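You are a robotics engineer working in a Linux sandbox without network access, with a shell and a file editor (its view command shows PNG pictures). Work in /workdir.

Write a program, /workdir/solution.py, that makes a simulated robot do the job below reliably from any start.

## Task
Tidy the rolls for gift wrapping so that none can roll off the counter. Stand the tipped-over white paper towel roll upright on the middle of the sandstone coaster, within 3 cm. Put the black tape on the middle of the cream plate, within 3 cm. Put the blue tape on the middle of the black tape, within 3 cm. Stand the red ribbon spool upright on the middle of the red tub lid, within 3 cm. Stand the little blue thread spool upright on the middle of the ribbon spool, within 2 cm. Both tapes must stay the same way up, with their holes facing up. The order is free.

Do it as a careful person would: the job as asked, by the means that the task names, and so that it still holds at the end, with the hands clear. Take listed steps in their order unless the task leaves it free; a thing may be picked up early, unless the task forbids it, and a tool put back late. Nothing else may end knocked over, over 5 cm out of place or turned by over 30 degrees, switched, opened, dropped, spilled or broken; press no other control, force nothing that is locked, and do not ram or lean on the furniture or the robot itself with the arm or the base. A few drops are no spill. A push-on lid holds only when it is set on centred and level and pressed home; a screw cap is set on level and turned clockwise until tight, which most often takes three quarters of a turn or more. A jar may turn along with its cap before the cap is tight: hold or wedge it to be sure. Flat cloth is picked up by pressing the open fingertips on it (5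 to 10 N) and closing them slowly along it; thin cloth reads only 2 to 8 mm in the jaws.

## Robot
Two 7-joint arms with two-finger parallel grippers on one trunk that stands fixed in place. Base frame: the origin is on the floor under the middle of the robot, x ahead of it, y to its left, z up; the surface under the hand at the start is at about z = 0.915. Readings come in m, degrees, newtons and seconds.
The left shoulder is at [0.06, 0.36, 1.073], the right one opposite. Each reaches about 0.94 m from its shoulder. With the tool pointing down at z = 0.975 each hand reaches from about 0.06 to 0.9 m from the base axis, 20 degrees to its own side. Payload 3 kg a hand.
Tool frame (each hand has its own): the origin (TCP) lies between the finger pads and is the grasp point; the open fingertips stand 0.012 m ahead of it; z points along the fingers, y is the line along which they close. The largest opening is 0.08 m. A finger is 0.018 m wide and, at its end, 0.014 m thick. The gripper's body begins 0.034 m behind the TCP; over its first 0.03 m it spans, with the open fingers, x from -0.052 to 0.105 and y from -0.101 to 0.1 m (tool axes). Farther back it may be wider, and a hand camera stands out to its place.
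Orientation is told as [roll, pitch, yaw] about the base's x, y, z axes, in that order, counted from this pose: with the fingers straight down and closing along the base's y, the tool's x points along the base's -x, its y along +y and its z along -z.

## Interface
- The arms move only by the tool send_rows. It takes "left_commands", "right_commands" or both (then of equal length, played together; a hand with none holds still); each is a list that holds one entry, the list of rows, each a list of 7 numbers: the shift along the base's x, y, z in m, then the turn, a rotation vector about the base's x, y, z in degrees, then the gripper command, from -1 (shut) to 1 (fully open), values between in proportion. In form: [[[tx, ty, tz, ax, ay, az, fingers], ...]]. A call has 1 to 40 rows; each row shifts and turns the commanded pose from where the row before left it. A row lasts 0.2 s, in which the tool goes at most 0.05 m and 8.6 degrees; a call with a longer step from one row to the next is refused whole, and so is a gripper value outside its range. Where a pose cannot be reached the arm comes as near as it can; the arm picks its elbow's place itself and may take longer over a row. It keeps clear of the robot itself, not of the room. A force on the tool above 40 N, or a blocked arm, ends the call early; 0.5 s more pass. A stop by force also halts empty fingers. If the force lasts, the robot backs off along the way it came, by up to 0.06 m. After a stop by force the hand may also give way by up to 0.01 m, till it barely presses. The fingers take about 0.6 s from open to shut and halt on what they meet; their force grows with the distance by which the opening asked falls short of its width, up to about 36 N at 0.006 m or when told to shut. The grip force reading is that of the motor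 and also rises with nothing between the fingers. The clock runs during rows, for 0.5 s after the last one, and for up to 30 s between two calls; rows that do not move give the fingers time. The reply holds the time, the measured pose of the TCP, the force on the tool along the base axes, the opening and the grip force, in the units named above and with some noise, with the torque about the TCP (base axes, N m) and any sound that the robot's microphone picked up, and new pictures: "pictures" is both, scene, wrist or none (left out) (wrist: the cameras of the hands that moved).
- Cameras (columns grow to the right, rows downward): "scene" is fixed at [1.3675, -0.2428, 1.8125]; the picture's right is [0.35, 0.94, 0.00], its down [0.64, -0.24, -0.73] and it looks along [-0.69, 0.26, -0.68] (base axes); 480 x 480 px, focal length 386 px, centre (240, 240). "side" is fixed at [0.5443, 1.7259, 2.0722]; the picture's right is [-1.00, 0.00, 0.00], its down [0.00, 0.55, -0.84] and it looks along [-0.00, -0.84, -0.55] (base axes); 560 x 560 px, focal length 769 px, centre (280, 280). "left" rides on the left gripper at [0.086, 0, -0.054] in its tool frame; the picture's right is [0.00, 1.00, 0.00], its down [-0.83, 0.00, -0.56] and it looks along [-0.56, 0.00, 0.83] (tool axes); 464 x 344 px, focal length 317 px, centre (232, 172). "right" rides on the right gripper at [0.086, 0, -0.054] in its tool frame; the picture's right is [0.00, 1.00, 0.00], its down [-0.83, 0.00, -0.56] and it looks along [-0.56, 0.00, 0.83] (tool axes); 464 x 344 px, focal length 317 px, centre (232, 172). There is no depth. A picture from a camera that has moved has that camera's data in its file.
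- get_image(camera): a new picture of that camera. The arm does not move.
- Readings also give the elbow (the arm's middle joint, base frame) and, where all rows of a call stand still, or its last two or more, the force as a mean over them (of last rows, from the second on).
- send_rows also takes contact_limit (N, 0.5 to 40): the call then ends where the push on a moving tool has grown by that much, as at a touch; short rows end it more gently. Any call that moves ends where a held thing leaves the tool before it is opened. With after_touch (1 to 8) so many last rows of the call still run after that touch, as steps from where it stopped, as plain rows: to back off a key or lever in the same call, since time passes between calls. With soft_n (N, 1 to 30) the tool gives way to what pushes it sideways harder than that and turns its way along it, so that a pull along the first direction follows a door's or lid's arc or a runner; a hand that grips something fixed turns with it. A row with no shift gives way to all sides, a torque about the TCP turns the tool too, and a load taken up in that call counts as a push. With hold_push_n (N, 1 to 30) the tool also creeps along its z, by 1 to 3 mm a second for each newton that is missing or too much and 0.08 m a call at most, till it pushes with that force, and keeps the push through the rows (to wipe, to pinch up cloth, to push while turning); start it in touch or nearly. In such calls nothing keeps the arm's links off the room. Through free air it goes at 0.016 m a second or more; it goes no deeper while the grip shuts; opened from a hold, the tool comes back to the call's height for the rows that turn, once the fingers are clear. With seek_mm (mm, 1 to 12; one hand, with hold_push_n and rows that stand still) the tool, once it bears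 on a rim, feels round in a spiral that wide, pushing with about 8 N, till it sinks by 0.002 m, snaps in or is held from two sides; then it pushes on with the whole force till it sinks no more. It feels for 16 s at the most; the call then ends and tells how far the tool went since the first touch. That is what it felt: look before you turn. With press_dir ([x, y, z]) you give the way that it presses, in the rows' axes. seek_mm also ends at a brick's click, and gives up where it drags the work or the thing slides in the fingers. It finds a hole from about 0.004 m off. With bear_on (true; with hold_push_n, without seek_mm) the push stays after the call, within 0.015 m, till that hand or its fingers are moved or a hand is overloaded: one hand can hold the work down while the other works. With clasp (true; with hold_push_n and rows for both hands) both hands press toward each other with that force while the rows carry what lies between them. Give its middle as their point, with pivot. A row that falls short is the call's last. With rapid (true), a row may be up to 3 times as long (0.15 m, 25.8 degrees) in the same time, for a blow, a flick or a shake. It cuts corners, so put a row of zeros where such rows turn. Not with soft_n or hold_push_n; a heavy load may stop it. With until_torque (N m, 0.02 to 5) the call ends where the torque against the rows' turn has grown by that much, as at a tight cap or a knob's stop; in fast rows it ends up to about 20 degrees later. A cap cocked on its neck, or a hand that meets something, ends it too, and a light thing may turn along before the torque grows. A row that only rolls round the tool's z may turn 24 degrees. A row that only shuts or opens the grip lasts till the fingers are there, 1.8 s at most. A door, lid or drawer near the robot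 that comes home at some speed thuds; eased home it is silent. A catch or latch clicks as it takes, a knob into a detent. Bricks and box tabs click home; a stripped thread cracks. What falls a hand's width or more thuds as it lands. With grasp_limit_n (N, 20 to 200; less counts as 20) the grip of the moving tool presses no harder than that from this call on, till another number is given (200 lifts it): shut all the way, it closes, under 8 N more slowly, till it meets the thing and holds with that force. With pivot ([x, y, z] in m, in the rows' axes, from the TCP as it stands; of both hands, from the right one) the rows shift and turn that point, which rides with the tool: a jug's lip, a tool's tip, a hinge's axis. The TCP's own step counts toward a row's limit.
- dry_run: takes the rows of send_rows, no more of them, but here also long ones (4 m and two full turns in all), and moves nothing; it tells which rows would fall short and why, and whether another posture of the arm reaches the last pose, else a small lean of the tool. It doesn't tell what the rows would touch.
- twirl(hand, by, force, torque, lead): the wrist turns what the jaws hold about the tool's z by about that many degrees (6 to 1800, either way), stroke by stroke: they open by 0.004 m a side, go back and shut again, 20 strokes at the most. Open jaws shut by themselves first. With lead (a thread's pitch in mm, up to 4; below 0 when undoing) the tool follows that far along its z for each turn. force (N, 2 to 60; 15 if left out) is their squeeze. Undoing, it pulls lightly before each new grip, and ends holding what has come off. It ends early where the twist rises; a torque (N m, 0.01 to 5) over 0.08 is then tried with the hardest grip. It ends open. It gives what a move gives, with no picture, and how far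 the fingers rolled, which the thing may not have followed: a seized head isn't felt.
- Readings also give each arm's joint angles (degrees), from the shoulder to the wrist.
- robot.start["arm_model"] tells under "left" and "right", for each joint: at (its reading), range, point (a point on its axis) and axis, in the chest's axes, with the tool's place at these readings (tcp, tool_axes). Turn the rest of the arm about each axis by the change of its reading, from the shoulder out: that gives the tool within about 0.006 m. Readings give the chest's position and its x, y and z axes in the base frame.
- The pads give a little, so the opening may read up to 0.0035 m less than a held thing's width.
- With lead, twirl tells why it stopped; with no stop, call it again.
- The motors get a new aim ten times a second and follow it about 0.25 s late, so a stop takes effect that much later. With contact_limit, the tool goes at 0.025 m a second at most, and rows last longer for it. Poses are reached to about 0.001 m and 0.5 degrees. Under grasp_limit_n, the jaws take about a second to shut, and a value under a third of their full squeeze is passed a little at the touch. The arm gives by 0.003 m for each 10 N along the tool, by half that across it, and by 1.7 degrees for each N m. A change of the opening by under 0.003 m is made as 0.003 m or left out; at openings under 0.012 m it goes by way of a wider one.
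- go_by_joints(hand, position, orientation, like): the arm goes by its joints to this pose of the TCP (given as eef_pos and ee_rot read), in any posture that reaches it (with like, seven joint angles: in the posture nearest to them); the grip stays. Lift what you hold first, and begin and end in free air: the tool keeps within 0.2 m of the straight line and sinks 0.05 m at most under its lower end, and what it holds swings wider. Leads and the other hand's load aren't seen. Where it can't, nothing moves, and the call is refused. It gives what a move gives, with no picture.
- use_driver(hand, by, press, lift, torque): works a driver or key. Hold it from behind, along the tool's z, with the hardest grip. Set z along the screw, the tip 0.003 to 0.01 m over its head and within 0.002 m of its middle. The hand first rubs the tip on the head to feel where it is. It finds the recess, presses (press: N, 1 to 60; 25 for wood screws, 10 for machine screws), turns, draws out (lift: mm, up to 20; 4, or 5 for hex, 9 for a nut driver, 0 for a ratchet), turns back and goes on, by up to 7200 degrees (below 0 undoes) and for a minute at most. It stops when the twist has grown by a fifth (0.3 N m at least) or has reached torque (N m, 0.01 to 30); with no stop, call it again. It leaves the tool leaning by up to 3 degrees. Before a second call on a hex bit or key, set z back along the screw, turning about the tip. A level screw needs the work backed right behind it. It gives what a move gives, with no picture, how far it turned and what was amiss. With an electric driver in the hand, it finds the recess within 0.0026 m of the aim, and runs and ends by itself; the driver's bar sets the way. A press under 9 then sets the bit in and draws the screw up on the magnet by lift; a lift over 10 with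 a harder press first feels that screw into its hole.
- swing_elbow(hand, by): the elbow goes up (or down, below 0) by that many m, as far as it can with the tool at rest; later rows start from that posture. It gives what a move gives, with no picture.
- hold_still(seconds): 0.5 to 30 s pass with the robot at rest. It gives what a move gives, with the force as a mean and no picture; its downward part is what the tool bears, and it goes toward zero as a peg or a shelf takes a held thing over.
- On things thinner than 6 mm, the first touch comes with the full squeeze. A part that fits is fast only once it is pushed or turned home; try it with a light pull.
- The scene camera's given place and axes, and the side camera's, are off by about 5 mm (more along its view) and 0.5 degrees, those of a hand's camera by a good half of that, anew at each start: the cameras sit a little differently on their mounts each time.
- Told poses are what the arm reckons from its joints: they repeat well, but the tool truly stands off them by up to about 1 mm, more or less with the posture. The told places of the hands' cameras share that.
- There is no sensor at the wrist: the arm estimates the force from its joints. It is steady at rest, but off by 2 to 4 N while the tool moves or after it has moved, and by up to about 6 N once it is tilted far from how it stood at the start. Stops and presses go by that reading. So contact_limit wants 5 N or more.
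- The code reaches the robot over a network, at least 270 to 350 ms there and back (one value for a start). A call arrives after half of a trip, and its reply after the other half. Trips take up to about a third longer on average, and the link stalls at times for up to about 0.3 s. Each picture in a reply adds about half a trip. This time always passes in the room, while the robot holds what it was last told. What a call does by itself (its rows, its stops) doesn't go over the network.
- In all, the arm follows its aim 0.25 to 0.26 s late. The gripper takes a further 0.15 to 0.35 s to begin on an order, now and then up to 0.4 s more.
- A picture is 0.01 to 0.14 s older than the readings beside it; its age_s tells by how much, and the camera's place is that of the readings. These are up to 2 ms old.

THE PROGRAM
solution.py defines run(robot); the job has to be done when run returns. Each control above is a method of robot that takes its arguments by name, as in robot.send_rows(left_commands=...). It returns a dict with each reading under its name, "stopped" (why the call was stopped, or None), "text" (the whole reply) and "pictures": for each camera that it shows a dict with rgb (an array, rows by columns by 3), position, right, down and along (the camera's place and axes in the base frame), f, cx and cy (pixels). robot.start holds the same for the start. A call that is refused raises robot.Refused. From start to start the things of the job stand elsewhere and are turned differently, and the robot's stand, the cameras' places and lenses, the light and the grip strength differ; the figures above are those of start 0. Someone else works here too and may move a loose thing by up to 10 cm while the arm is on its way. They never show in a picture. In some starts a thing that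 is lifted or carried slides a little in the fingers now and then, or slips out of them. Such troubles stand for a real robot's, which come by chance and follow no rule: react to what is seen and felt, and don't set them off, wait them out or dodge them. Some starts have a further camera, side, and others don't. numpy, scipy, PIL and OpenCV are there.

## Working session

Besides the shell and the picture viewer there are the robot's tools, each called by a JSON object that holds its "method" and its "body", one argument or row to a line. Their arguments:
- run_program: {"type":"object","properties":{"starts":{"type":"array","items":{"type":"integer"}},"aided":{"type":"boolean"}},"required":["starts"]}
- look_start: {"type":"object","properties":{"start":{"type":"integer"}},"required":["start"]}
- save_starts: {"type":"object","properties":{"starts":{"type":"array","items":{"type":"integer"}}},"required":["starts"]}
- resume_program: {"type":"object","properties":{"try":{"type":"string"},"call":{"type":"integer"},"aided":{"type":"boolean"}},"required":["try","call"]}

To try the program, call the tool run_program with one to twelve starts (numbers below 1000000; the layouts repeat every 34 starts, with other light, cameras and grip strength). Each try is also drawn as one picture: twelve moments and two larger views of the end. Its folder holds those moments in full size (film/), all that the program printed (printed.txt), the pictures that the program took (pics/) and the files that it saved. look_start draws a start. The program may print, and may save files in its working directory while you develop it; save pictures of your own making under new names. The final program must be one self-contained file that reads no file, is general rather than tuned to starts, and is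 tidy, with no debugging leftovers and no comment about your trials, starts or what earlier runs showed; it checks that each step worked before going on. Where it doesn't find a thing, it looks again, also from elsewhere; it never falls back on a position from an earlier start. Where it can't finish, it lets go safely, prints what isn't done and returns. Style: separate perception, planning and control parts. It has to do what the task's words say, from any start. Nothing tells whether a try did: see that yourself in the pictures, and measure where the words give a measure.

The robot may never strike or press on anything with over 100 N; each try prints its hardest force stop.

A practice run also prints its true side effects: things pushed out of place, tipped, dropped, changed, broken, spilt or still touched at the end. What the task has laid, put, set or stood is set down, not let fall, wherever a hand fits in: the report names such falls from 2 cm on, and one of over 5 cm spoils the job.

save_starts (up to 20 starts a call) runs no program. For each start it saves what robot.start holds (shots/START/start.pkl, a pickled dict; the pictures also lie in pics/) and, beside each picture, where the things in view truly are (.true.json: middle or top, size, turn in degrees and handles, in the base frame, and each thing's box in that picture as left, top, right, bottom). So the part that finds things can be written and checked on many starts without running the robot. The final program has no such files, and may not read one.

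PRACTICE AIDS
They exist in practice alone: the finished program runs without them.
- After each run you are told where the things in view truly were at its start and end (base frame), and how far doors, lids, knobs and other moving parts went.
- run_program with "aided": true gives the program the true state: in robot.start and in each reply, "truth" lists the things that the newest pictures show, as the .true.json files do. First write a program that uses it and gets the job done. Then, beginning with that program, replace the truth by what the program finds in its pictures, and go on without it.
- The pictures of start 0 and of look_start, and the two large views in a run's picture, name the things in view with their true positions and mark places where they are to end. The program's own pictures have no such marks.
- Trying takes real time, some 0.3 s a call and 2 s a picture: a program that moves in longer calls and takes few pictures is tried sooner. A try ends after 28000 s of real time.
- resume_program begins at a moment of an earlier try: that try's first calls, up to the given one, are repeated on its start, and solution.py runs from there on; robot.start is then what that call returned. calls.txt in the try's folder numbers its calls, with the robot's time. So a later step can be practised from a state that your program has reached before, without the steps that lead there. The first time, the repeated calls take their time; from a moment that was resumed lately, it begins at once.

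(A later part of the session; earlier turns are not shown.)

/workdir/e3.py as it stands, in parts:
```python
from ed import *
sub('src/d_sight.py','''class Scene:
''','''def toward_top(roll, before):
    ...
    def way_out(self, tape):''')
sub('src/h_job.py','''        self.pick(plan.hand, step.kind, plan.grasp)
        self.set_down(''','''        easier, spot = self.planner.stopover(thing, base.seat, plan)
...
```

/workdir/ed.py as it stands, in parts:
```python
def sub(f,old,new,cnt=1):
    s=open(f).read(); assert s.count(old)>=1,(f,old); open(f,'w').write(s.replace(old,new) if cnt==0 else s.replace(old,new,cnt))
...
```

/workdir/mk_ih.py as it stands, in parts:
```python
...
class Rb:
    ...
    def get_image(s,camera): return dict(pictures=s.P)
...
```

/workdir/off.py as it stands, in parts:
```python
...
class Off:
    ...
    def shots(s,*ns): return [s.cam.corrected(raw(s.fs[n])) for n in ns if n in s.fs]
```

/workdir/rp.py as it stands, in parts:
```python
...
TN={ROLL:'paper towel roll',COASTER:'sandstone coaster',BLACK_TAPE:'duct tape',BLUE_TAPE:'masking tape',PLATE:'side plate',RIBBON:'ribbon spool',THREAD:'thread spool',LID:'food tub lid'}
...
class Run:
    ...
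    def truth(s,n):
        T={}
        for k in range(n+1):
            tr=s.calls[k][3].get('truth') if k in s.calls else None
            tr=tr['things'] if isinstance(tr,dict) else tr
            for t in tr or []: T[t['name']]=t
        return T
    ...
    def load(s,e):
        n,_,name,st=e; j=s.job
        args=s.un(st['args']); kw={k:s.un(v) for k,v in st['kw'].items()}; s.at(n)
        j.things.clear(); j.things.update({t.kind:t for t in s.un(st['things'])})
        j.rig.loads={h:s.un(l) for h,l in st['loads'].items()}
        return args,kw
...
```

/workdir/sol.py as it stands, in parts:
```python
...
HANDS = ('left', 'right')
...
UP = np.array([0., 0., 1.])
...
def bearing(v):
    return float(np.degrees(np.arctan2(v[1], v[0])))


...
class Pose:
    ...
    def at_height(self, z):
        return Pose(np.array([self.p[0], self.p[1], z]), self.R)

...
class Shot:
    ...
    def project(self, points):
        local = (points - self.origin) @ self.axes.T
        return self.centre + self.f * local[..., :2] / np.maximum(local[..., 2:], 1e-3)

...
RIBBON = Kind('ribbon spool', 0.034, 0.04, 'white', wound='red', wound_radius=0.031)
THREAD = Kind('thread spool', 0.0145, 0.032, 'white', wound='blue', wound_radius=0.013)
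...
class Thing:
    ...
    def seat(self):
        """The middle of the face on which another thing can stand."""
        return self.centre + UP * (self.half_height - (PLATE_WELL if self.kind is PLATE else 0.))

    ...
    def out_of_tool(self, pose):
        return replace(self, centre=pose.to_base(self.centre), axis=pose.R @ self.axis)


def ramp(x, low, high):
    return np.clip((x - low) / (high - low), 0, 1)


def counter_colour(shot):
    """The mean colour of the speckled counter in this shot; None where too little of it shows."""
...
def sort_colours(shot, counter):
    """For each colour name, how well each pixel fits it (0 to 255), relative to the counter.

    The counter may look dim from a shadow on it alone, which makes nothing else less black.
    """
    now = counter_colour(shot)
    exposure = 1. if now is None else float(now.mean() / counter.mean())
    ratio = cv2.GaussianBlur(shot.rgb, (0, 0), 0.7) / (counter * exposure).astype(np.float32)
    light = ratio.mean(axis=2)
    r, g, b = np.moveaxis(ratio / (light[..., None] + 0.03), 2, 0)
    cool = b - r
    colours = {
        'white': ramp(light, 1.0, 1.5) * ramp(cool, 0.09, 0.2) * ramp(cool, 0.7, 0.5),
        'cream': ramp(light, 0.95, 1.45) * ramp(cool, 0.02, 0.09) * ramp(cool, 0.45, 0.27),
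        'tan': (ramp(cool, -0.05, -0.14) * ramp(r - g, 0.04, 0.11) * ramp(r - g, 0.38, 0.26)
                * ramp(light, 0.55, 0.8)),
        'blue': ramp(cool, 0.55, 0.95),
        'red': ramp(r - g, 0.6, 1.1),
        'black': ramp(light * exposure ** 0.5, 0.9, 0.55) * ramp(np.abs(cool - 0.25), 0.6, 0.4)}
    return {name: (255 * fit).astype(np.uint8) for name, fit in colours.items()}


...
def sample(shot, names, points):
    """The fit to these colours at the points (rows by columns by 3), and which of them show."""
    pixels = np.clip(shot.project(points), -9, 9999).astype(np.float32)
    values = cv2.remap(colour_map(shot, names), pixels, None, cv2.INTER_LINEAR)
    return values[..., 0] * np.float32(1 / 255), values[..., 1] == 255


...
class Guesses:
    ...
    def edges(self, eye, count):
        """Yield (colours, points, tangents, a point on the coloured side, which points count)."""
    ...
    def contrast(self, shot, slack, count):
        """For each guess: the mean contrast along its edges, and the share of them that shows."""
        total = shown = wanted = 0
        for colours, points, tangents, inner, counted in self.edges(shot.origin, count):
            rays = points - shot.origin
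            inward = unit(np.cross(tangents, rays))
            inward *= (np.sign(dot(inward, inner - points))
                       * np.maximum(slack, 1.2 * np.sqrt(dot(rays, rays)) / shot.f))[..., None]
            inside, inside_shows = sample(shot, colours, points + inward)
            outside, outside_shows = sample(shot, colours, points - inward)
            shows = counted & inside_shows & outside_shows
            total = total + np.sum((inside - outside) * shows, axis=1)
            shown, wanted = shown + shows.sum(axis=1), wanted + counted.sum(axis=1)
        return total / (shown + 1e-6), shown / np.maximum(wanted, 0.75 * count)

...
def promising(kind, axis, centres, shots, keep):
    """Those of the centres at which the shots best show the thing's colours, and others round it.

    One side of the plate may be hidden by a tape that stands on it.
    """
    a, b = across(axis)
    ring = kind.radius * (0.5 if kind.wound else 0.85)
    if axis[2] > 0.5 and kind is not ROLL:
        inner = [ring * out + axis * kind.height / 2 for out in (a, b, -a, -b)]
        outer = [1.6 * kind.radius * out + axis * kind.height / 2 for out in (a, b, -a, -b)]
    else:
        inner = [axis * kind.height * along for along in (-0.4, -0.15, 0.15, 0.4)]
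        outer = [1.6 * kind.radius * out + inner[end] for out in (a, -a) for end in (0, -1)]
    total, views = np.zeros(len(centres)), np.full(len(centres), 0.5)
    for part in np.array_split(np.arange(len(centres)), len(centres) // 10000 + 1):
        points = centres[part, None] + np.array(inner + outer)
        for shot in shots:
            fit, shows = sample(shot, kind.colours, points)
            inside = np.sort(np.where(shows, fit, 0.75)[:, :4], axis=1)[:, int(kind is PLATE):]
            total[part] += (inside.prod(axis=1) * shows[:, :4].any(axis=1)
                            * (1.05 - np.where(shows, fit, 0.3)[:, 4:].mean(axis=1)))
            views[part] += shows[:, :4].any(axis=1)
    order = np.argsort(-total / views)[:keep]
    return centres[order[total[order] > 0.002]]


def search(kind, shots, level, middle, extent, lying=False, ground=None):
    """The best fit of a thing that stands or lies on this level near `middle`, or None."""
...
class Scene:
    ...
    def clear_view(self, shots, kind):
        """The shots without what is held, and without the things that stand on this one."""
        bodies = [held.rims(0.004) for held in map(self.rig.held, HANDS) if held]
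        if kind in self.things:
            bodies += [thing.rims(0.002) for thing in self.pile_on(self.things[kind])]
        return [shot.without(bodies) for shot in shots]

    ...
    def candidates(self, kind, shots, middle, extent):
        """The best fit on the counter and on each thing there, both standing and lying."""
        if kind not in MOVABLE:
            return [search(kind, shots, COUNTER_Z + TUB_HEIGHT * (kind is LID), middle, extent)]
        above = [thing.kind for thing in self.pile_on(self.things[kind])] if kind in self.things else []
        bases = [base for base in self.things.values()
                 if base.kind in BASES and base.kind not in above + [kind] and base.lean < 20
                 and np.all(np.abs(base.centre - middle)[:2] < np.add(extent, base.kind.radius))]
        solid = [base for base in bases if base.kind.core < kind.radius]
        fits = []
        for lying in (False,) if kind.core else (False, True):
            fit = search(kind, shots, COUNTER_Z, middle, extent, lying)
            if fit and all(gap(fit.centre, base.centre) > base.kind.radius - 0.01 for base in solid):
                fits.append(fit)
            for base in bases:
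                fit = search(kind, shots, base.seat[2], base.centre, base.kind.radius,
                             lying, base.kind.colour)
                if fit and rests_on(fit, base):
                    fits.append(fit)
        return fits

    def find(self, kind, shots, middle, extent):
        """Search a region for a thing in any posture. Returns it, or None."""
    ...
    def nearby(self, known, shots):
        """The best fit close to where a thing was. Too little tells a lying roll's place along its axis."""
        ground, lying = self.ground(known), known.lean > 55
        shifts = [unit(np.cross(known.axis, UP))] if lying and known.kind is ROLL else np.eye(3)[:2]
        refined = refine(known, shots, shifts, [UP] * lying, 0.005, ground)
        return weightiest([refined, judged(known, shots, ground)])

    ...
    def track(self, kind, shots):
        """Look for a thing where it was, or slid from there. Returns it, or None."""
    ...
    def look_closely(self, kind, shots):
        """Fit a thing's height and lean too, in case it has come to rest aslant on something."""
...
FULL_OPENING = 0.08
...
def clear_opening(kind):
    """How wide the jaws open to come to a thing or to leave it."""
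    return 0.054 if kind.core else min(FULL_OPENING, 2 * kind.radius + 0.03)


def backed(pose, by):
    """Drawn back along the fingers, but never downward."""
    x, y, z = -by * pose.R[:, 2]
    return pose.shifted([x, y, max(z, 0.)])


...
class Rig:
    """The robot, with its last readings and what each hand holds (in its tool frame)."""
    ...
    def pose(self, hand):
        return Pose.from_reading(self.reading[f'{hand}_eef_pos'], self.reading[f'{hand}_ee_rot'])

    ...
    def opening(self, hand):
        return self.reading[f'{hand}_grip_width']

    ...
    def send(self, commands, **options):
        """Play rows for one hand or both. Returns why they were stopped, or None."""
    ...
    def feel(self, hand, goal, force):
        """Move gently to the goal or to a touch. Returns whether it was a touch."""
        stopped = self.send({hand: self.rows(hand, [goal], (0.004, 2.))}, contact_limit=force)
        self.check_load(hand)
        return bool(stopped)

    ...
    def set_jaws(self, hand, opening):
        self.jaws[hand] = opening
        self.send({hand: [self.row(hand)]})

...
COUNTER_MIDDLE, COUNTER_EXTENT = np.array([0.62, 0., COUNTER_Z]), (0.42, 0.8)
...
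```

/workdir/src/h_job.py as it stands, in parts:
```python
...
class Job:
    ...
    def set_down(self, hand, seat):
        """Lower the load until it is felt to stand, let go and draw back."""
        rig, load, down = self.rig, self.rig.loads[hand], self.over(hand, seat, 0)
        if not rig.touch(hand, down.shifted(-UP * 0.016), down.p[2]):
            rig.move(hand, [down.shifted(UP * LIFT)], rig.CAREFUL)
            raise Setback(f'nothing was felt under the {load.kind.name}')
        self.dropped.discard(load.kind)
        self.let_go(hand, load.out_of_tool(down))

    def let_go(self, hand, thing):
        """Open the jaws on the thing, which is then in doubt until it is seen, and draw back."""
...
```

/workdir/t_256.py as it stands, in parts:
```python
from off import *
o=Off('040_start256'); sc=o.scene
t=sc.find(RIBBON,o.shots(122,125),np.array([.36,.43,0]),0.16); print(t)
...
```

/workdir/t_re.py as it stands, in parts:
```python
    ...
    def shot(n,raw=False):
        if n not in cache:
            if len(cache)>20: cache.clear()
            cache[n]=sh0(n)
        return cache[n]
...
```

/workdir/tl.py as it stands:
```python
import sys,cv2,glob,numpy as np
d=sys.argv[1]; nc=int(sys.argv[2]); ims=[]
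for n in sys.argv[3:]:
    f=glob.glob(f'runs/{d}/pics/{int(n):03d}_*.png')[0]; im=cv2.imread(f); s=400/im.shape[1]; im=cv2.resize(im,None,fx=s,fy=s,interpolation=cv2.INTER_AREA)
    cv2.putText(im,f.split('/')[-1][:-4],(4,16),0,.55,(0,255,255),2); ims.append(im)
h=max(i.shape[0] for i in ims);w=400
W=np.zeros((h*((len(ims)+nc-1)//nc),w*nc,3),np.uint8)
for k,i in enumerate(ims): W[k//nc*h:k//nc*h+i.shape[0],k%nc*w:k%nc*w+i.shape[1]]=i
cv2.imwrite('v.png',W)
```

```bash
cd /workdir && awk '$1>=170 && $1<=226' runs/041_start1/log.txt | cut -c1-190; echo; awk '$1>=165 && $1<=240' runs/041_start27/log.txt | cut -c1-190; for s in 1 9 18 22 27 31; do grep -v '  #' runs/041_start$s/log.txt | awk '$1>=85 && $1<=135' | grep -E "(find|track) ribbon" | cut -c1-130; done
```

```text
 172.6   #78 send l 10 (474 350 1033) (-0 0 -30) q (-37 -26 37 146 18 57 -43) F (0 -1 1) w 59.1/0 
 172.6   track thread spool [le79] -> <thread spool (475 349 931) l0 b0 q0.88 w0.73 err(1 -1 0) t0> 0.0s
 175.0   #80 send l 4 (475 348 979) (-0 -0 -30) q (-39 -20 41 150 18 47 -42) F (-0 -1 0) w 59.1/0 
 175.0   track thread spool [le81] -> <thread spool (475 349 931) l0 b0 q0.86 w0.71 err(1 -1 0) t0> 0.1s
 176.9   #82 send l 1 (475 349 970) (-0 0 -30) q (-39 -18 42 150 17 45 -41) F (-0 -1 -1) w 59.1/0 
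 179.8   #83 send l 10 (476 349 933) (0 0 -30) q (-41 -12 44 152 13 38 -38) F (-1 0 3) w 59.1/0 
 181.5   #84 send l 1 (476 349 933) (0 0 -30) q (-41 -12 44 152 14 38 -38) F (-1 0 3) w 24.8/38 
 183.2   #85 send l 4 (475 348 984) (0 -0 -30) q (-39 -21 41 150 18 48 -42) F (1 -1 2) w 24.8/38 
 183.2 INJECT none thread spool
 183.2 line_up left ribbon spool
 183.2   best_release left -> [8.68 <(715 584 1076)(0 0 -30)>] 2.7s
 190.4   #86 send l 18 (715 584 1126) (0 0 -30) q (-44 30 35 74 -17 82 -40) F (-1 0 1) w 24.0/38 
 190.4   viewpoint right ribbon spool -> <(554 135 1351)(0 -27 70)> 0.2s
 196.0   #87 send r 18 (553 133 1352) (-0 -27 70) q (25 17 22 64 5 76 -25) F (-0 -1 -0) w 79.9/0 
 196.0   track ribbon spool [le88 ri89 sc90 si91] -> <ribbon spool (716 583 1038) l0 b100 q1.00 w2.40 err(1 -1 0) t0> 0.0s
 201.0   #92 send l 8 (716 584 1094) (0 0 -30) q (-44 30 34 78 -17 77 -40) F (0 -0 2) w 24.0/38 
 201.0   track ribbon spool [le93 ri94 sc95 si96] -> <ribbon spool (716 583 1038) l0 b100 q0.99 w2.12 err(1 -1 0) t0> 0.0s
 201.0 set_down left (715 583 1058)
 205.7   #97 send l 9 (714 584 1081) (0 0 -30) q (-44 30 34 81 -17 75 -39) F (1 1 2) w 24.0/38 stopped in row 6 (left hand): the force on the tool changed by as much
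 207.1   #98 send l 6 (714 583 1081) (0 0 -30) q (-44 30 34 81 -17 75 -39) F (1 0 2) w 24.0/38 stopped in row 3 (left hand): the force on the tool changed by as much
 207.1 let_go left <thread spool (715 583 1074) l0 b34 q0.86 w0.71 err(2 -2 0) t1>
 208.8   #99 send l 1 (714 583 1081) (0 0 -30) q (-44 30 34 81 -17 75 -39) F (1 0 1) w 58.9/0 
 210.0   #100 send l 1 (715 584 1095) (0 0 -30) q (-44 29 34 79 -17 76 -40) F (1 1 0) w 58.9/0 
 211.7   #101 send l 4 (714 583 1142) (0 0 -30) q (-43 29 34 72 -16 83 -40) F (-0 -1 2) w 58.9/0 
 213.3   #102 send l 3 (715 583 1202) (0 0 -30) q (-39 31 33 59 -17 93 -41) F (-1 -1 -0) w 58.9/0 
 213.3   confirm thread spool [le103 ri104] -> [False <thread spool (715 583 1074) l0 b34 q0.86 w0.71 err(-6 -16 -120) t3>] 0.8s
 213.3 attempt thread spool
 213.3 find_again thread spool
 213.3   viewpoint left thread spool -> <(646 614 1283)(21 21 -102)> 0.3s
 219.0   #105 send l 12 (645 615 1283) (21 20 -102) q (-58 -3 34 100 -2 53 -129) F (-0 -1 1) w 58.9/0 
 219.0   viewpoint left thread spool -> <(489 481 1332)(0 -16 24)> 0.2s
 224.8   #107 send l 20 (489 480 1333) (-0 -16 25) q (-73 -39 37 111 26 85 -13) F (0 1 2) w 58.9/0 
 224.8   find thread spool [le106 le108] -> None 0.8s
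 224.8   viewpoint left thread spool -> <(374 659 1448)(-0 -14 -13)> 0.2s

 165.8   #82 send l 1 (347 549 970) (0 12 50) q (-3 -24 -32 155 -10 58 25) F (-2 -1 1) w 59.0/0 
 168.6   #83 send l 10 (342 542 933) (0 12 50) q (-3 -20 -33 158 -10 51 24) F (-2 -1 2) w 59.0/0 
 170.2   #84 send l 1 (342 543 933) (0 12 50) q (-3 -20 -33 158 -10 51 24) F (-2 -1 2) w 24.8/43 
 171.8   #85 send l 4 (341 543 983) (0 12 50) q (-5 -27 -30 155 -11 61 26) F (-4 -1 -0) w 24.8/44 
 171.8 INJECT none thread spool
 171.8 line_up left ribbon spool
 171.8   best_release left -> [9.55 <(792 536 1076)(0 12 125)>] 8.2s
 205.4   #86 send l 22 (620 538 1082) (0 12 113) q (4 7 -27 109 17 65 84) F (-3 -0 -0) w 0.0/30 stopped in row 14 (left hand): the held thing left the tool; the comma
 205.4 SETBACK in line_up the thread spool slipped
 206.6   #87 send l 1 (620 538 1082) (0 12 113) q (4 7 -27 109 17 65 84) F (-3 -1 -1) w 0.0/30 
 206.6 give_up_load left
 206.6 let_go left <thread spool (620 538 931) l0 b50 q0.90 w0.75 err(24 -67 2) t90>
 208.0   #88 send l 1 (620 538 1082) (0 12 113) q (4 7 -27 109 17 65 84) F (-3 -1 -1) w 59.0/0 
 209.0   #89 send l 1 (619 540 1096) (0 12 113) q (4 6 -27 108 16 67 84) F (-1 -1 -0) w 59.0/0 
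 210.6   #90 send l 4 (615 550 1141) (0 12 113) q (4 5 -27 103 15 73 85) F (-1 -1 -0) w 59.0/0 
 212.0   #91 send l 3 (610 561 1199) (0 12 113) q (2 5 -28 95 14 82 86) F (-2 0 -1) w 59.0/0 
 212.0 attempt thread spool
 212.0 find_again thread spool
 212.0   viewpoint left thread spool -> <(633 398 1296)(0 7 95)> 0.2s
 214.4   #92 send l 6 (633 400 1297) (0 7 95) q (11 6 -19 78 9 97 88) F (-2 0 2) w 59.0/0 
 214.4   viewpoint left thread spool -> <(464 589 1287)(-25 18 43)> 0.3s
 217.9   #94 send l 8 (464 589 1286) (-25 18 44) q (0 -10 -38 97 22 104 14) F (-5 1 -1) w 59.0/0 
 217.9   find thread spool [le93 le95] -> <thread spool (596 605 930) l90 b100 q0.49 w0.42 err(-0 0 0) t90> 0.7s
 217.9   look_closely thread spool [le93 le95] -> None 0.1s
 221.9   #96 send l 8 (400 520 1360) (0 10 -0) q (12 -22 -24 94 -12 116 -15) F (-4 0 -0) w 59.0/0 
 223.0   #97 swin l 0 (401 520 1360) (0 10 0) q (12 -22 -25 94 -12 116 -15) F (-4 0 -0) w 59.0/0 
 223.0   transfer thread spool (792 535 1058) -> <plan 12 left g(597 606 929)(0 3 98) r(789 537 1075)(0 80 158)> 1.1s
 223.0 pick left thread spool 
 228.2   #98 send l 16 (596 610 1029) (0 3 98) q (0 11 -27 112 9 59 67) F (-4 1 1) w 59.0/0 
 228.2   track thread spool [le99] -> <thread spool (595 607 926) l77 b101 q0.58 w0.43 err(-1 2 -3) t90> 0.1s
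 230.4   #100 send l 4 (595 609 974) (0 3 101) q (-0 15 -27 115 12 52 68) F (-4 -0 1) w 59.0/0 
 230.4   track thread spool [le101] -> <thread spool (594 612 923) l90 b101 q0.60 w0.45 err(-2 7 -6) t90> 0.1s
 232.0   #102 send l 1 (594 613 962) (-0 3 102) q (-1 16 -26 116 13 51 67) F (-4 -1 0) w 59.0/0 
 234.8   #103 send l 10 (594 613 928) (0 2 101) q (-2 20 -25 117 15 47 65) F (-1 -1 6) w 58.7/0 
 236.8   #104 send l 1 (594 613 928) (0 2 101) q (-1 20 -25 117 15 47 65) F (-3 -1 5) w 27.5/42 
 238.4   #105 send l 4 (594 613 974) (0 3 101) q (-1 16 -26 115 12 53 67) F (-1 -1 1) w 27.5/43 
 238.4 line_up left ribbon spool
 238.4   best_release left -> [1014.56 <(788 537 1073)(-175 88 -14)>] 3.7s
 238.4 SETBACK in line_up the ribbon spool cannot be reached with this grasp
  98.3   find ribbon spool [le43 le45] -> <ribbon spool (325 393 935) l0 b0 q0.76 w1.14 err(0 -1 0) t0> 0.1s
 110.1   track ribbon spool [le49] -> <ribbon spool (326 394 935) l0 b0 q1.00 w0.85 err(1 -0 0) t0> 0.0s
 112.5   track ribbon spool [le51] -> <ribbon spool (325 393 935) l0 b0 q1.00 w0.85 err(0 -1 0) t0> 0.0s
  92.0   find ribbon spool [le43 le45] -> <ribbon spool (584 406 935) l0 b0 q0.77 w1.12 err(-1 1 0) t0> 0.1s
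 104.1   track ribbon spool [le49] -> <ribbon spool (584 404 935) l0 b0 q1.00 w0.85 err(-1 -1 0) t0> 0.0s
 106.4   track ribbon spool [le51] -> <ribbon spool (584 404 935) l0 b0 q1.00 w0.85 err(-1 -1 0) t0> 0.0s
  95.1   find ribbon spool [le43 le45] -> <ribbon spool (365 397 935) l0 b0 q0.79 w1.20 err(-1 -0 0) t0> 0.1s
 108.1   track ribbon spool [le49] -> <ribbon spool (360 334 935) l0 b0 q0.79 w0.62 err(-1 1 -0) t0> 0.0s
 108.1   track ribbon spool [le50] -> <ribbon spool (360 334 935) l0 b0 q0.79 w0.62 err(-1 1 -0) t0> 0.0s
 118.7   find ribbon spool [le53 le55] -> <ribbon spool (360 334 935) l0 b0 q0.74 w1.17 err(-1 1 0) t0> 0.1s
 129.7   track ribbon spool [le59] -> <ribbon spool (360 334 935) l0 b0 q1.00 w0.85 err(-1 1 0) t0> 0.0s
 131.9   track ribbon spool [le61] -> <ribbon spool (360 334 935) l0 b0 q1.00 w0.85 err(-1 1 0) t0> 0.0s
 102.9   find ribbon spool [le43 le45] -> <ribbon spool (527 412 935) l0 b0 q0.79 w1.24 err(0 3 0) t0> 0.1s
 116.1   track ribbon spool [le49] -> <ribbon spool (527 412 935) l0 b0 q0.84 w0.69 err(0 3 0) t0> 0.0s
 118.5   track ribbon spool [le51] -> <ribbon spool (526 411 935) l0 b0 q0.87 w0.72 err(-1 2 0) t0> 0.0s
  94.2   find ribbon spool [le43 le45] -> <ribbon spool (390 391 935) l0 b0 q0.75 w1.16 err(0 -0 0) t0> 0.1s
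 102.8   track ribbon spool [le49] -> <ribbon spool (390 391 935) l0 b0 q0.93 w0.78 err(0 -0 0) t0> 0.0s
 104.9   track ribbon spool [le51] -> <ribbon spool (391 391 935) l0 b0 q0.84 w0.69 err(1 0 0) t0> 0.0s
  91.4   find ribbon spool [le43 le45] -> <ribbon spool (512 277 935) l0 b0 q0.78 w1.21 err(0 1 0) t0> 0.1s
 105.4   track ribbon spool [le49] -> <ribbon spool (512 278 935) l0 b0 q0.91 w0.76 err(0 2 0) t0> 0.0s
 108.4   track ribbon spool [le51] -> <ribbon spool (572 307 935) l0 b0 q0.72 w0.45 err(1 2 -0) t0> 0.0s
 108.4   track ribbon spool [le52] -> <ribbon spool (572 307 935) l0 b0 q0.73 w0.46 err(1 2 -0) t0> 0.0s
 119.3   find ribbon spool [le55 le57] -> <ribbon spool (572 306 935) l0 b0 q0.76 w1.08 err(1 1 0) t0> 0.1s
 131.6   track ribbon spool [le61] -> <ribbon spool (571 307 935) l0 b0 q0.81 w0.66 err(0 2 0) t0> 0.0s
 133.9   track ribbon spool [le63] -> <ribbon spool (571 307 935) l0 b0 q0.86 w0.71 err(0 2 0) t0> 0.0s
```

```bash
cd /workdir && grep -E "confirm (thread|ribbon).*False" runs/*/log.txt | cut -c1-200; echo; python - <<'E'
import glob,re
rows=[]
for f in sorted(glob.glob('runs/*/log.txt')):
    if int(f[5:8])<12: continue
    L=open(f).read().split('\n')
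    for i,l in enumerate(L):
        m=re.search(r'let_go \w+ <(thread|ribbon) spool \((\S+) (\S+) (\d+)\)',l)
        if m and m[4] in('1074','1038'):
            rel=[x for x in L[:i] if 'best_release' in x][-1]; z0=int(re.search(r'<\(\S+ \S+ (\d+)\)',rel)[1])
            p=re.search(r'\((\S+) (\S+) (\d+)\) \((\S+) (\S+) (\S+)\).* w (\S+)/',L[i-1])
            if p: rows.append((m[1],int(p[3])-z0,float(p[7]),p[5],f[5:-8]))
import collections
for k in('thread','ribbon'):
    print(k,sorted(collections.Counter(r[1] for r in rows if r[0]==k).items()))
    print([r[1:] for r in rows if r[0]==k and r[1]>=2])
E
python tl.py 041_start1 4 $(ls runs/041_start1/pics | grep 'left.png' | cut -c1-3 | awk '$1>=90 && $1<=135' | head -8)
```

```text
runs/041_start1/log.txt: 213.3   confirm thread spool [le103 ri104] -> [False <thread spool (715 583 1074) l0 b34 q0.86 w0.71 err(-6 -16 -120) t3>] 0.8s

thread [(-2, 1), (-1, 17), (0, 46), (1, 1), (2, 1), (4, 3), (5, 3)]
[(5, 24.0, '0', '013_start116'), (4, 24.5, '24', '017_start133'), (5, 24.2, '34', '018_start145'), (4, 24.6, '-20', '031_start227'), (5, 24.0, '0', '041_start1'), (2, 23.5, '80', '041_start22'), (4, 23.6, '80', '041_start9')]
ribbon [(-1, 10), (0, 58), (1, 3)]
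[]
```

View /workdir/v.png

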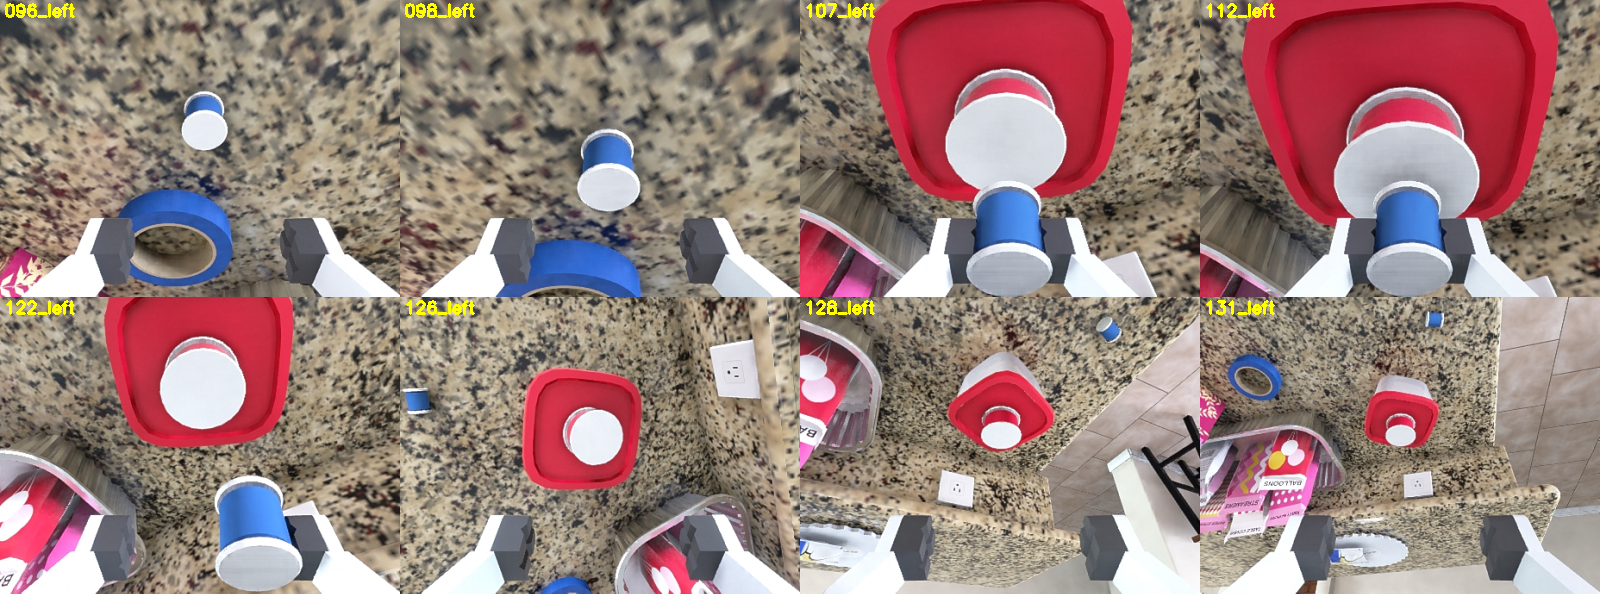

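```bash
cd /workdir && python - <<'E'
from ed import sub
f='src/h_job.py'
sub(f,'''        self.dropped.discard(load.kind)
        self.let_go(hand, load.out_of_tool(down))
''','''        if load.kind.wound and rig.pose(hand).p[2] > down.p[2] + 0.002:
            # A spool that has slid down hangs on the pads by its end, and could stay on one of them.
            rig.set_jaws(hand, rig.opening(hand) + 0.004)
            rig.feel(hand, down, 6)
        self.dropped.discard(load.kind)
        self.let_go(hand, load.out_of_tool(down))
''')
E
sh build.sh; cat > t_sh.py <<'E'
from off import *
o=Off('040_start256'); sc=o.scene
t=sc.find(RIBBON,o.shots(122,125),np.array([.36,.43,0]),0.16)
for n in (122,125,130,136,139,161,175,180):
    (sh,)=o.shots(n); counter=o.cam.counter[sh.camera]
    now=counter_colour(sh); ex=1 if now is None else now.mean()/counter.mean()
    ratio=cv2.GaussianBlur(sh.rgb,(0,0),0.7)/(counter*ex); light=ratio.mean(2); r,g,b=np.moveaxis(ratio/(light[...,None]+.03),2,0)
    s=np.sign(t.axis@(sh.origin-t.centre)); out=[]
    for dz in (0.022,0,-0.022):
        u,v=np.round(sh.project(t.centre+s*t.axis*0.02+UP*dz)).astype(int); out.append((round(light[v,u],2),round((b-r)[v,u],2)))
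    print(n,np.array(out).tolist())
(sh,)=o.shots(122); ratio=cv2.GaussianBlur(sh.rgb,(0,0),0.7)/counter; light=ratio.mean(2); r,g,b=np.moveaxis(ratio/(light[...,None]+.03),2,0)
L,C=light[210:330,150:330],(b-r)[210:330,150:330]
for lo in np.arange(0.3,1.5,0.15): m=(L>lo)&(L<lo+.15); print(round(lo,2),m.mean().round(2),np.percentile(C[m],[5,50,95]) if m.any() else '')
E
python t_sh.py; sed -n 96,103p runs/041_start1/calls.txt
```

```text
122 [[1.9800000190734863, 0.30000001192092896], [1.8700000047683716, 0.3100000023841858], [1.690000057220459, 0.3100000023841858]]
125 [[1.1399999856948853, 0.20999999344348907], [1.0499999523162842, 0.20000000298023224], [0.8500000238418579, 0.1899999976158142]]
130 [[1.3600000143051147, 0.15000000596046448], [1.309999942779541, 0.1599999964237213], [1.0299999713897705, 0.15000000596046448]]
136 [[1.1399999856948853, 0.23999999463558197], [1.0299999713897705, 0.20999999344348907], [0.949999988079071, 0.1899999976158142]]
139 [[1.090000033378601, 0.2199999988079071], [1.0499999523162842, 0.20999999344348907], [0.8700000047683716, 0.1899999976158142]]
161 [[1.190000057220459, 0.20999999344348907], [1.1299999952316284, 0.1899999976158142], [0.9200000166893005, 0.1899999976158142]]
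175 [[1.1699999570846558, 0.2199999988079071], [1.100000023841858, 0.1899999976158142], [0.8700000047683716, 0.20000000298023224]]
180 [[1.340000033378601, 0.1899999976158142], [1.2899999618530273, 0.20000000298023224], [1.059999942779541, 0.1899999976158142]]
0.3 0.03 [-0.129  0.105  0.237]
0.45 0.07 [-0.098  0.027  0.125]
0.6 0.14 [-0.061  0.017  0.084]
0.75 0.25 [-0.057  0.007  0.066]
0.9 0.3 [-0.062  0.     0.057]
1.05 0.17 [-0.042  0.011  0.064]
1.2 0.02 [0.006 0.042 0.318]
1.35 0.0 [0.229 0.299 0.538]
96 203.3 s get_image
97 205.7 s send_rows
98 207.1 s send_rows
99 208.8 s send_rows
100 210.0 s send_rows
101 211.7 s send_rows
102 213.3 s send_rows
103 213.7 s get_image
```

```bash
cd /workdir && cp -r src src_038 && python - <<'E'
from ed import sub
f='src/c_things.py'
sub(f,"""        'cream': ramp(""","""        'pale': ramp(light, 0.65, 0.9) * ramp(cool, 0.08, 0.16) * ramp(cool, 0.7, 0.5),
        'cream': ramp(""")
sub(f,"""        total = shown = wanted = 0
        for colours, points, tangents, inner, counted in self.edges(shot.origin, count):
""","""        total = shown = wanted = 0
        for colours, points, tangents, inner, counted in self.edges(shot.origin, count):
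            if self.kind.wound and abs(self.axes[0, 2]) < 0.5:    # a lying spool's ends are in the shade
                colours = tuple('pale' if name == 'white' else name for name in colours)
""")
sub(f,"""    ring = kind.radius * (0.5 if kind.wound else 0.85)
    if axis[2]""","""    ring, colours = kind.radius * (0.5 if kind.wound else 0.85), kind.colours
    if axis[2]""")
sub(f,"""        inner = [axis * kind.height * along for along in (-0.4, -0.15, 0.15, 0.4)]
""","""        length, colours = kind.height * (0.4 if kind.wound else 1), colours[-1:]
        inner = [axis * length * along for along in (-0.4, -0.15, 0.15, 0.4)]
""")
sub(f,"fit, shows = sample(shot, kind.colours, points)\n            inside = np.sort","fit, shows = sample(shot, colours, points)\n            inside = np.sort")
E
sh build.sh; cat > t_ly3.py <<'E'
from off import *
def show(F): return ' '.join('%s l%d b%d q%.2f w%.2f |'%((f.centre*1000).round().astype(int).tolist(),f.lean,bearing(f.axis)%180,f.quality,f.weight) for f in F if f)
o=Off('040_start256'); sc=o.scene; c=np.array([.377,.41,0])
for ns,ext in (((122,125),.16),((134,136),.16),((134,136,139),.32),([134,136,139]+list(range(145,172)),None),((130,),.13),((180,),.13)):
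    print(ns[:3],show(sc.candidates(RIBBON,o.shots(*ns),c if ext else COUNTER_MIDDLE*[1,1,0],ext or COUNTER_EXTENT)))
for st in (1,5,9,18,22,27,31):
    r=Run('041',st)
    for e in r.states:
        if e[2] in('find','track') and e[3]['args'][0][1].endswith('spool'):
            a,_=r.load(e); kind,shots=a[:2]; T=r.truth(e[0]).get(TN[kind])
            if not T or T.get('tilt',0)<60: continue
            sc=r.job.scene; shots=sc.clear_view(shots,kind); c=np.array(T['centre'])
            if e[2]=='find':
                print(st,e[0],kind.name[:6],(c*1000).round().astype(int).tolist(),show(sc.candidates(kind,shots,c*[1,1,0],0.16)[1:]))
                print('      all',show(sc.candidates(kind,shots,COUNTER_MIDDLE*[1,1,0],COUNTER_EXTENT)[1:]))
            else: print('    track',e[0],show([sc.nearby(sc.things[kind],shots)]))
E
python t_ly3.py > o1.txt; cp sol.py v1.py; cp final_038.py sol.py; python t_ly3.py > o0.txt; cp v1.py sol.py; cat o0.txt; echo; cat o1.txt
```

```text
(122, 125) [377, 404, 935] l0 b0 q0.37 w0.19 | [377, 410, 949] l90 b159 q0.70 w0.71 |
(134, 136) [384, 396, 935] l0 b0 q0.20 w0.02 | [378, 411, 949] l90 b160 q0.37 w0.44 |
(134, 136, 139) [163, 337, 935] l0 b0 q0.36 w0.10 | [378, 411, 949] l90 b160 q0.37 w0.51 |
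[134, 136, 139] [698, -454, 935] l0 b0 q0.24 w0.18 | [702, -450, 949] l90 b109 q0.26 w0.27 | [360, -21, 956] l90 b14 q0.44 w-0.08 |
(130,) [258, 359, 935] l0 b0 q0.22 w0.07 | [291, 357, 949] l90 b60 q0.28 w0.13 |
(180,) [367, 414, 935] l0 b0 q0.24 w0.09 | [376, 410, 949] l90 b161 q0.53 w0.38 |
1 108 thread [529, 695, 929] [733, 593, 1034] l0 b0 q0.26 w0.08 | [697, 606, 1074] l0 b0 q0.26 w0.08 | [531, 695, 930] l90 b73 q0.51 w0.66 | [737, 609, 1033] l90 b166 q0.33 w0.15 | [702, 611, 1073] l90 b67 q0.28 w0.10 |
      all [733, 593, 1034] l0 b0 q0.26 w0.08 | [697, 606, 1074] l0 b0 q0.26 w0.08 | [531, 695, 930] l90 b73 q0.50 w0.66 | [737, 609, 1033] l90 b166 q0.33 w0.15 | [702, 611, 1073] l90 b67 q0.28 w0.10 |
1 110 thread [529, 695, 929] [738, 589, 1034] l0 b0 q0.20 w0.05 | [701, 608, 1074] l0 b0 q0.26 w0.05 | [531, 695, 930] l90 b73 q0.56 w1.04 | [746, 591, 1033] l90 b130 q0.35 w0.14 |
      all [738, 589, 1034] l0 b0 q0.20 w0.05 | [701, 608, 1074] l0 b0 q0.26 w0.05 | [531, 695, 930] l90 b73 q0.55 w1.04 | [746, 591, 1033] l90 b130 q0.35 w0.14 |
    track 116 [531, 696, 930] l90 b71 q0.52 w0.37 |
    track 118 [531, 696, 930] l90 b71 q0.65 w0.50 |
5 75 thread [392, 340, 929] [392, 340, 930] l90 b108 q0.56 w0.73 |
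      all [392, 340, 930] l90 b107 q0.55 w0.73 |
    track 79 [392, 340, 930] l90 b108 q0.71 w0.56 |
    track 81 [392, 340, 930] l90 b108 q0.81 w0.66 |
9 95 thread [470, 245, 929] [469, 246, 930] l90 b150 q0.57 w0.73 |
      all [488, 11, 938] l0 b0 q0.16 w0.01 | [469, 246, 930] l90 b150 q0.57 w0.73 | [485, -20, 936] l90 b81 q0.50 w0.20 | [920, 407, 1033] l90 b6 q0.68 w0.35 | [840, 383, 1073] l90 b12 q0.18 w0.19 |
    track 99 [469, 245, 929] l80 b150 q0.79 w0.64 |
    track 101 [469, 245, 929] l80 b150 q0.78 w0.63 |
18 74 ribbon [379, 309, 949] [380, 311, 949] l90 b126 q0.44 w0.53 |
      all [379, 310, 949] l90 b126 q0.45 w0.54 | [465, 34, 956] l90 b87 q0.21 w0.07 |
    track 78 [378, 310, 949] l90 b125 q0.43 w0.28 |
    track 80 [377, 312, 949] l90 b125 q0.48 w0.33 |
22 95 thread [630, 318, 929] [518, 37, 938] l0 b0 q0.21 w0.06 | [869, 514, 1034] l0 b0 q0.31 w0.13 | [630, 322, 930] l90 b114 q0.51 w0.69 | [429, 147, 936] l90 b3 q0.28 w0.10 | [892, 497, 1033] l90 b81 q0.41 w0.26 |
      all [518, 37, 938] l0 b0 q0.21 w0.06 | [869, 514, 1034] l0 b0 q0.31 w0.13 | [630, 322, 930] l90 b114 q0.51 w0.69 | [429, 147, 936] l90 b3 q0.28 w0.10 | [892, 497, 1033] l90 b81 q0.41 w0.26 | [868, 463, 1073] l90 b12 q0.55 w0.29 |
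    track 99 [631, 320, 930] l90 b114 q0.79 w0.64 |
    track 101 [631, 319, 930] l90 b113 q0.83 w0.68 |
27 95 thread [596, 605, 929] [818, 537, 1034] l0 b0 q0.24 w0.16 | [595, 605, 930] l90 b101 q0.46 w0.37 | [819, 538, 1033] l90 b54 q0.27 w0.15 |
      all [818, 537, 1034] l0 b0 q0.24 w0.16 | [595, 605, 930] l90 b100 q0.46 w0.37 | [819, 538, 1033] l90 b54 q0.27 w0.15 | [790, 523, 1073] l90 b179 q0.30 w0.22 |
    track 99 [595, 607, 926] l77 b101 q0.57 w0.42 |
    track 101 [595, 607, 926] l77 b101 q0.47 w0.32 |
27 116 thread [592, 603, 929] [812, 525, 1034] l0 b0 q0.28 w0.13 | [592, 604, 930] l90 b103 q0.59 w0.57 | [825, 508, 1033] l90 b1 q0.61 w0.28 |
      all [812, 525, 1034] l0 b0 q0.28 w0.13 | [762, 520, 1074] l0 b0 q0.22 w0.04 | [592, 604, 930] l90 b103 q0.58 w0.57 | [825, 508, 1033] l90 b1 q0.61 w0.28 | [792, 535, 1073] l90 b8 q0.25 w0.20 |
    track 120 [592, 605, 930] l90 b102 q0.43 w0.28 |
    track 122 [592, 604, 930] l90 b103 q0.49 w0.34 |
31 107 thread [420, 430, 929] [418, 431, 930] l90 b171 q0.52 w0.57 |
      all [418, 431, 930] l90 b171 q0.51 w0.57 | [323, 74, 936] l90 b109 q0.27 w0.08 |
    track 111 [417, 432, 930] l90 b169 q0.48 w0.33 |
    track 113 [419, 432, 930] l90 b169 q0.82 w0.67 |

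(122, 125) [377, 404, 935] l0 b0 q0.37 w0.19 | [376, 410, 949] l90 b160 q0.66 w0.97 |
(134, 136) [384, 396, 935] l0 b0 q0.20 w0.02 | [378, 411, 949] l90 b159 q0.72 w0.81 |
(134, 136, 139) [163, 337, 935] l0 b0 q0.36 w0.10 | [377, 411, 949] l90 b160 q0.71 w1.24 |
[134, 136, 139] [698, -454, 935] l0 b0 q0.24 w0.18 | [377, 410, 949] l90 b161 q0.67 w3.23 |
(130,) [258, 359, 935] l0 b0 q0.22 w0.07 |
(180,) [367, 414, 935] l0 b0 q0.24 w0.09 | [377, 409, 949] l90 b161 q0.76 w0.61 |
1 108 thread [529, 695, 929] [733, 593, 1034] l0 b0 q0.26 w0.08 | [697, 606, 1074] l0 b0 q0.26 w0.08 | [531, 694, 930] l90 b74 q0.72 w1.02 |
      all [733, 593, 1034] l0 b0 q0.26 w0.08 | [697, 606, 1074] l0 b0 q0.26 w0.08 | [531, 695, 930] l90 b74 q0.72 w1.02 |
1 110 thread [529, 695, 929] [738, 589, 1034] l0 b0 q0.20 w0.05 | [701, 608, 1074] l0 b0 q0.26 w0.05 | [531, 695, 930] l90 b74 q0.72 w1.49 |
      all [738, 589, 1034] l0 b0 q0.20 w0.05 | [701, 608, 1074] l0 b0 q0.26 w0.05 | [531, 695, 930] l90 b74 q0.72 w1.47 | [611, 273, 955] l90 b84 q0.42 w0.24 |
    track 116 [530, 696, 930] l90 b73 q0.82 w0.67 |
    track 118 [531, 696, 930] l90 b72 q0.88 w0.73 |
5 75 thread [392, 340, 929] [392, 341, 930] l90 b105 q0.57 w0.79 |
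      all [392, 341, 930] l90 b105 q0.57 w0.79 | [674, 223, 955] l90 b173 q0.33 w0.15 |
    track 79 [392, 339, 930] l90 b109 q0.76 w0.61 |
    track 81 [392, 340, 930] l90 b109 q0.85 w0.70 |
9 95 thread [470, 245, 929] [468, 247, 930] l90 b149 q0.56 w0.65 | [634, 245, 955] l90 b87 q0.68 w0.27 |
      all [488, 11, 938] l0 b0 q0.16 w0.01 | [468, 247, 930] l90 b149 q0.56 w0.65 | [634, 245, 955] l90 b87 q0.68 w0.27 |
    track 99 [469, 245, 929] l80 b150 q0.91 w0.76 |
    track 101 [468, 245, 929] l80 b150 q0.94 w0.79 |
18 74 ribbon [379, 309, 949] [379, 310, 949] l90 b126 q0.50 w0.68 |
      all [379, 310, 949] l90 b126 q0.49 w0.67 |
    track 78 [378, 310, 949] l90 b125 q0.81 w0.66 |
    track 80 [379, 310, 949] l90 b126 q0.83 w0.68 |
22 95 thread [630, 318, 929] [518, 37, 938] l0 b0 q0.21 w0.06 | [869, 514, 1034] l0 b0 q0.31 w0.13 | [630, 322, 930] l90 b110 q0.57 w0.83 | [705, 437, 955] l90 b97 q0.33 w0.18 |
      all [518, 37, 938] l0 b0 q0.21 w0.06 | [869, 514, 1034] l0 b0 q0.31 w0.13 | [630, 322, 930] l90 b110 q0.57 w0.83 | [705, 437, 955] l90 b97 q0.33 w0.18 |
    track 99 [630, 320, 930] l90 b114 q0.81 w0.66 |
    track 101 [631, 319, 930] l90 b113 q0.87 w0.72 |
27 95 thread [596, 605, 929] [818, 537, 1034] l0 b0 q0.24 w0.16 | [595, 607, 930] l90 b101 q0.53 w0.62 |
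      all [818, 537, 1034] l0 b0 q0.24 w0.16 | [595, 607, 930] l90 b101 q0.53 w0.62 | [616, 401, 955] l90 b86 q0.35 w0.17 |
    track 99 [595, 608, 926] l77 b100 q0.79 w0.64 |
    track 101 [595, 609, 926] l77 b102 q0.77 w0.62 |
27 116 thread [592, 603, 929] [812, 525, 1034] l0 b0 q0.28 w0.13 | [591, 605, 930] l90 b104 q0.56 w0.75 |
      all [812, 525, 1034] l0 b0 q0.28 w0.13 | [762, 520, 1074] l0 b0 q0.22 w0.04 | [591, 605, 930] l90 b104 q0.56 w0.75 | [555, 365, 955] l90 b161 q0.35 w0.20 |
    track 120 [592, 605, 930] l90 b102 q0.82 w0.67 |
    track 122 [592, 604, 930] l90 b103 q0.88 w0.73 |
31 107 thread [420, 430, 929] [419, 432, 930] l90 b169 q0.61 w0.85 |
      all [419, 432, 930] l90 b169 q0.61 w0.85 | [593, 182, 955] l90 b149 q0.32 w0.16 |
    track 111 [418, 431, 930] l90 b171 q0.55 w0.40 |
    track 113 [419, 432, 930] l90 b170 q0.84 w0.69 |
```

```bash
cd /workdir && python - <<'E'
from ed import sub
f='src/d_sight.py'
sub(f,"            for base in bases:\n                fit = search(kind, shots, base.seat[2]","            for base in solid if kind.wound else bases:\n                fit = search(kind, shots, base.seat[2]")
E
sh build.sh; cat > t_ly4.py <<'E'
from off import *
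def show(F): return ' '.join('%s l%d b%d q%.2f w%.2f |'%((f.centre*1000).round().astype(int).tolist(),f.lean,bearing(f.axis)%180,f.quality,f.weight) for f in F if f)
o=Off('040_start256'); sc=o.scene; c=np.array([.377,.41,0])
sc.find(RIBBON,o.shots(122,125),c,.16); sc.look_closely(RIBBON,o.shots(122,125)); print(show([sc.things[RIBBON]]))
for n in (130,131,180,182): print(n,show([sc.track(RIBBON,o.shots(n))]))
for st in (1,5,9,18,22,27,31):
    r=Run('041',st)
    for e in r.states:
        if e[2]=='look_closely':
            a,_=r.load(e); kind,shots=a[:2]; T=r.truth(e[0]).get(TN[kind]); sc=r.job.scene
            k=sc.find(kind,shots,np.array(T['centre']),0.16); sc.look_closely(kind,shots)
            print(st,kind.name[:6],(np.array(T['centre'])*1000).round(),T.get('tilt'),show([k,sc.things[kind] if sc.things[kind] is not k else None]))
E
python t_ly4.py; cat diag.py | head -20
cat sol.py > solution.py; cat >> solution.py <<'E'


def run(robot):
    rig = Rig.__new__(Rig)
    rig.robot, rig.reading = robot, robot.start
    rig.jaws, rig.loads = {'left': 0., 'right': FULL_OPENING}, dict.fromkeys(HANDS)
    def say(s): print(s, rig.reading['left_eef_pos'], rig.reading['left_force'], rig.opening('left'), [(t['centre'], t.get('tilt')) for t in (robot.get_image(camera='left').get('truth') or []) if isinstance(t, dict) and t['name'] == 'thread spool'])
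    hand = 'left'; down = rig.pose(hand).at_height(1.076); say('start')
    rig.set_jaws(hand, rig.opening(hand) + 0.004); say('loose')
    rig.feel(hand, down, 6); say('down')
    rig.set_jaws(hand, clear_opening(THREAD)); say('open')
    for by in (0.014, 0.046, 0.06):
        rig.send({hand: rig.rows(hand, [backed(rig.pose(hand), by)], rig.CAREFUL)}); say('back')
E
```

```text
[376, 410, 949] l90 b160 q0.66 w0.97 |
130 [376, 410, 949] l90 b160 q0.66 w0.51 |
131 [376, 410, 949] l90 b160 q0.64 w0.49 |
180 [378, 409, 949] l90 b161 q0.77 w0.62 |
182 [378, 410, 949] l90 b161 q0.69 w0.54 |
1 ribbon [325. 394. 935.] 0 [325, 393, 935] l0 b0 q0.72 w1.08 |
1 thread [529. 695. 929.] 90 [531, 695, 930] l90 b74 q0.72 w1.49 |
5 thread [392. 340. 929.] 90 [392, 341, 930] l90 b105 q0.57 w0.79 |
9 ribbon [585. 405. 935.] 0 [584, 406, 935] l0 b0 q0.75 w1.08 |
9 thread [470. 245. 929.] 90 [468, 247, 930] l90 b149 q0.56 w0.65 | [469, 247, 931] l76 b149 q0.63 w0.94 |
18 ribbon [366. 397. 935.] 0 [365, 397, 935] l0 b0 q0.76 w1.15 |
18 ribbon [361. 333. 935.] 0 [360, 334, 935] l0 b0 q0.72 w1.15 |
18 ribbon [379. 309. 949.] 90 [379, 310, 949] l90 b126 q0.50 w0.68 |
18 thread [636. 501. 931.] 0 [635, 501, 931] l0 b0 q0.74 w1.01 |
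22 ribbon [527. 409. 935.] 0 [527, 412, 935] l0 b0 q0.77 w1.19 |
22 thread [630. 318. 929.] 90 [630, 322, 930] l90 b110 q0.57 w0.83 |
27 ribbon [390. 391. 935.] 0 [390, 391, 935] l0 b0 q0.72 w1.12 |
27 thread [596. 605. 929.] 90 [595, 607, 930] l90 b101 q0.53 w0.62 |
27 thread [592. 603. 929.] 90 [591, 605, 930] l90 b104 q0.56 w0.75 |
31 ribbon [512. 276. 935.] 0 [512, 278, 935] l0 b0 q0.74 w1.16 |
31 ribbon [571. 305. 935.] 0 [572, 307, 935] l0 b0 q0.74 w1.03 |
31 thread [420. 430. 929.] 90 [419, 432, 930] l90 b169 q0.61 w0.85 |
import pickle
def run(robot):
    s = robot.start
    print(s.get('text'))
    pickle.dump({k: v for k, v in s.items() if k != 'pictures'}, open('state.pkl', 'wb'))
    for c in ('scene', 'side', 'right', 'left'):
        robot.get_image(camera=c)
```

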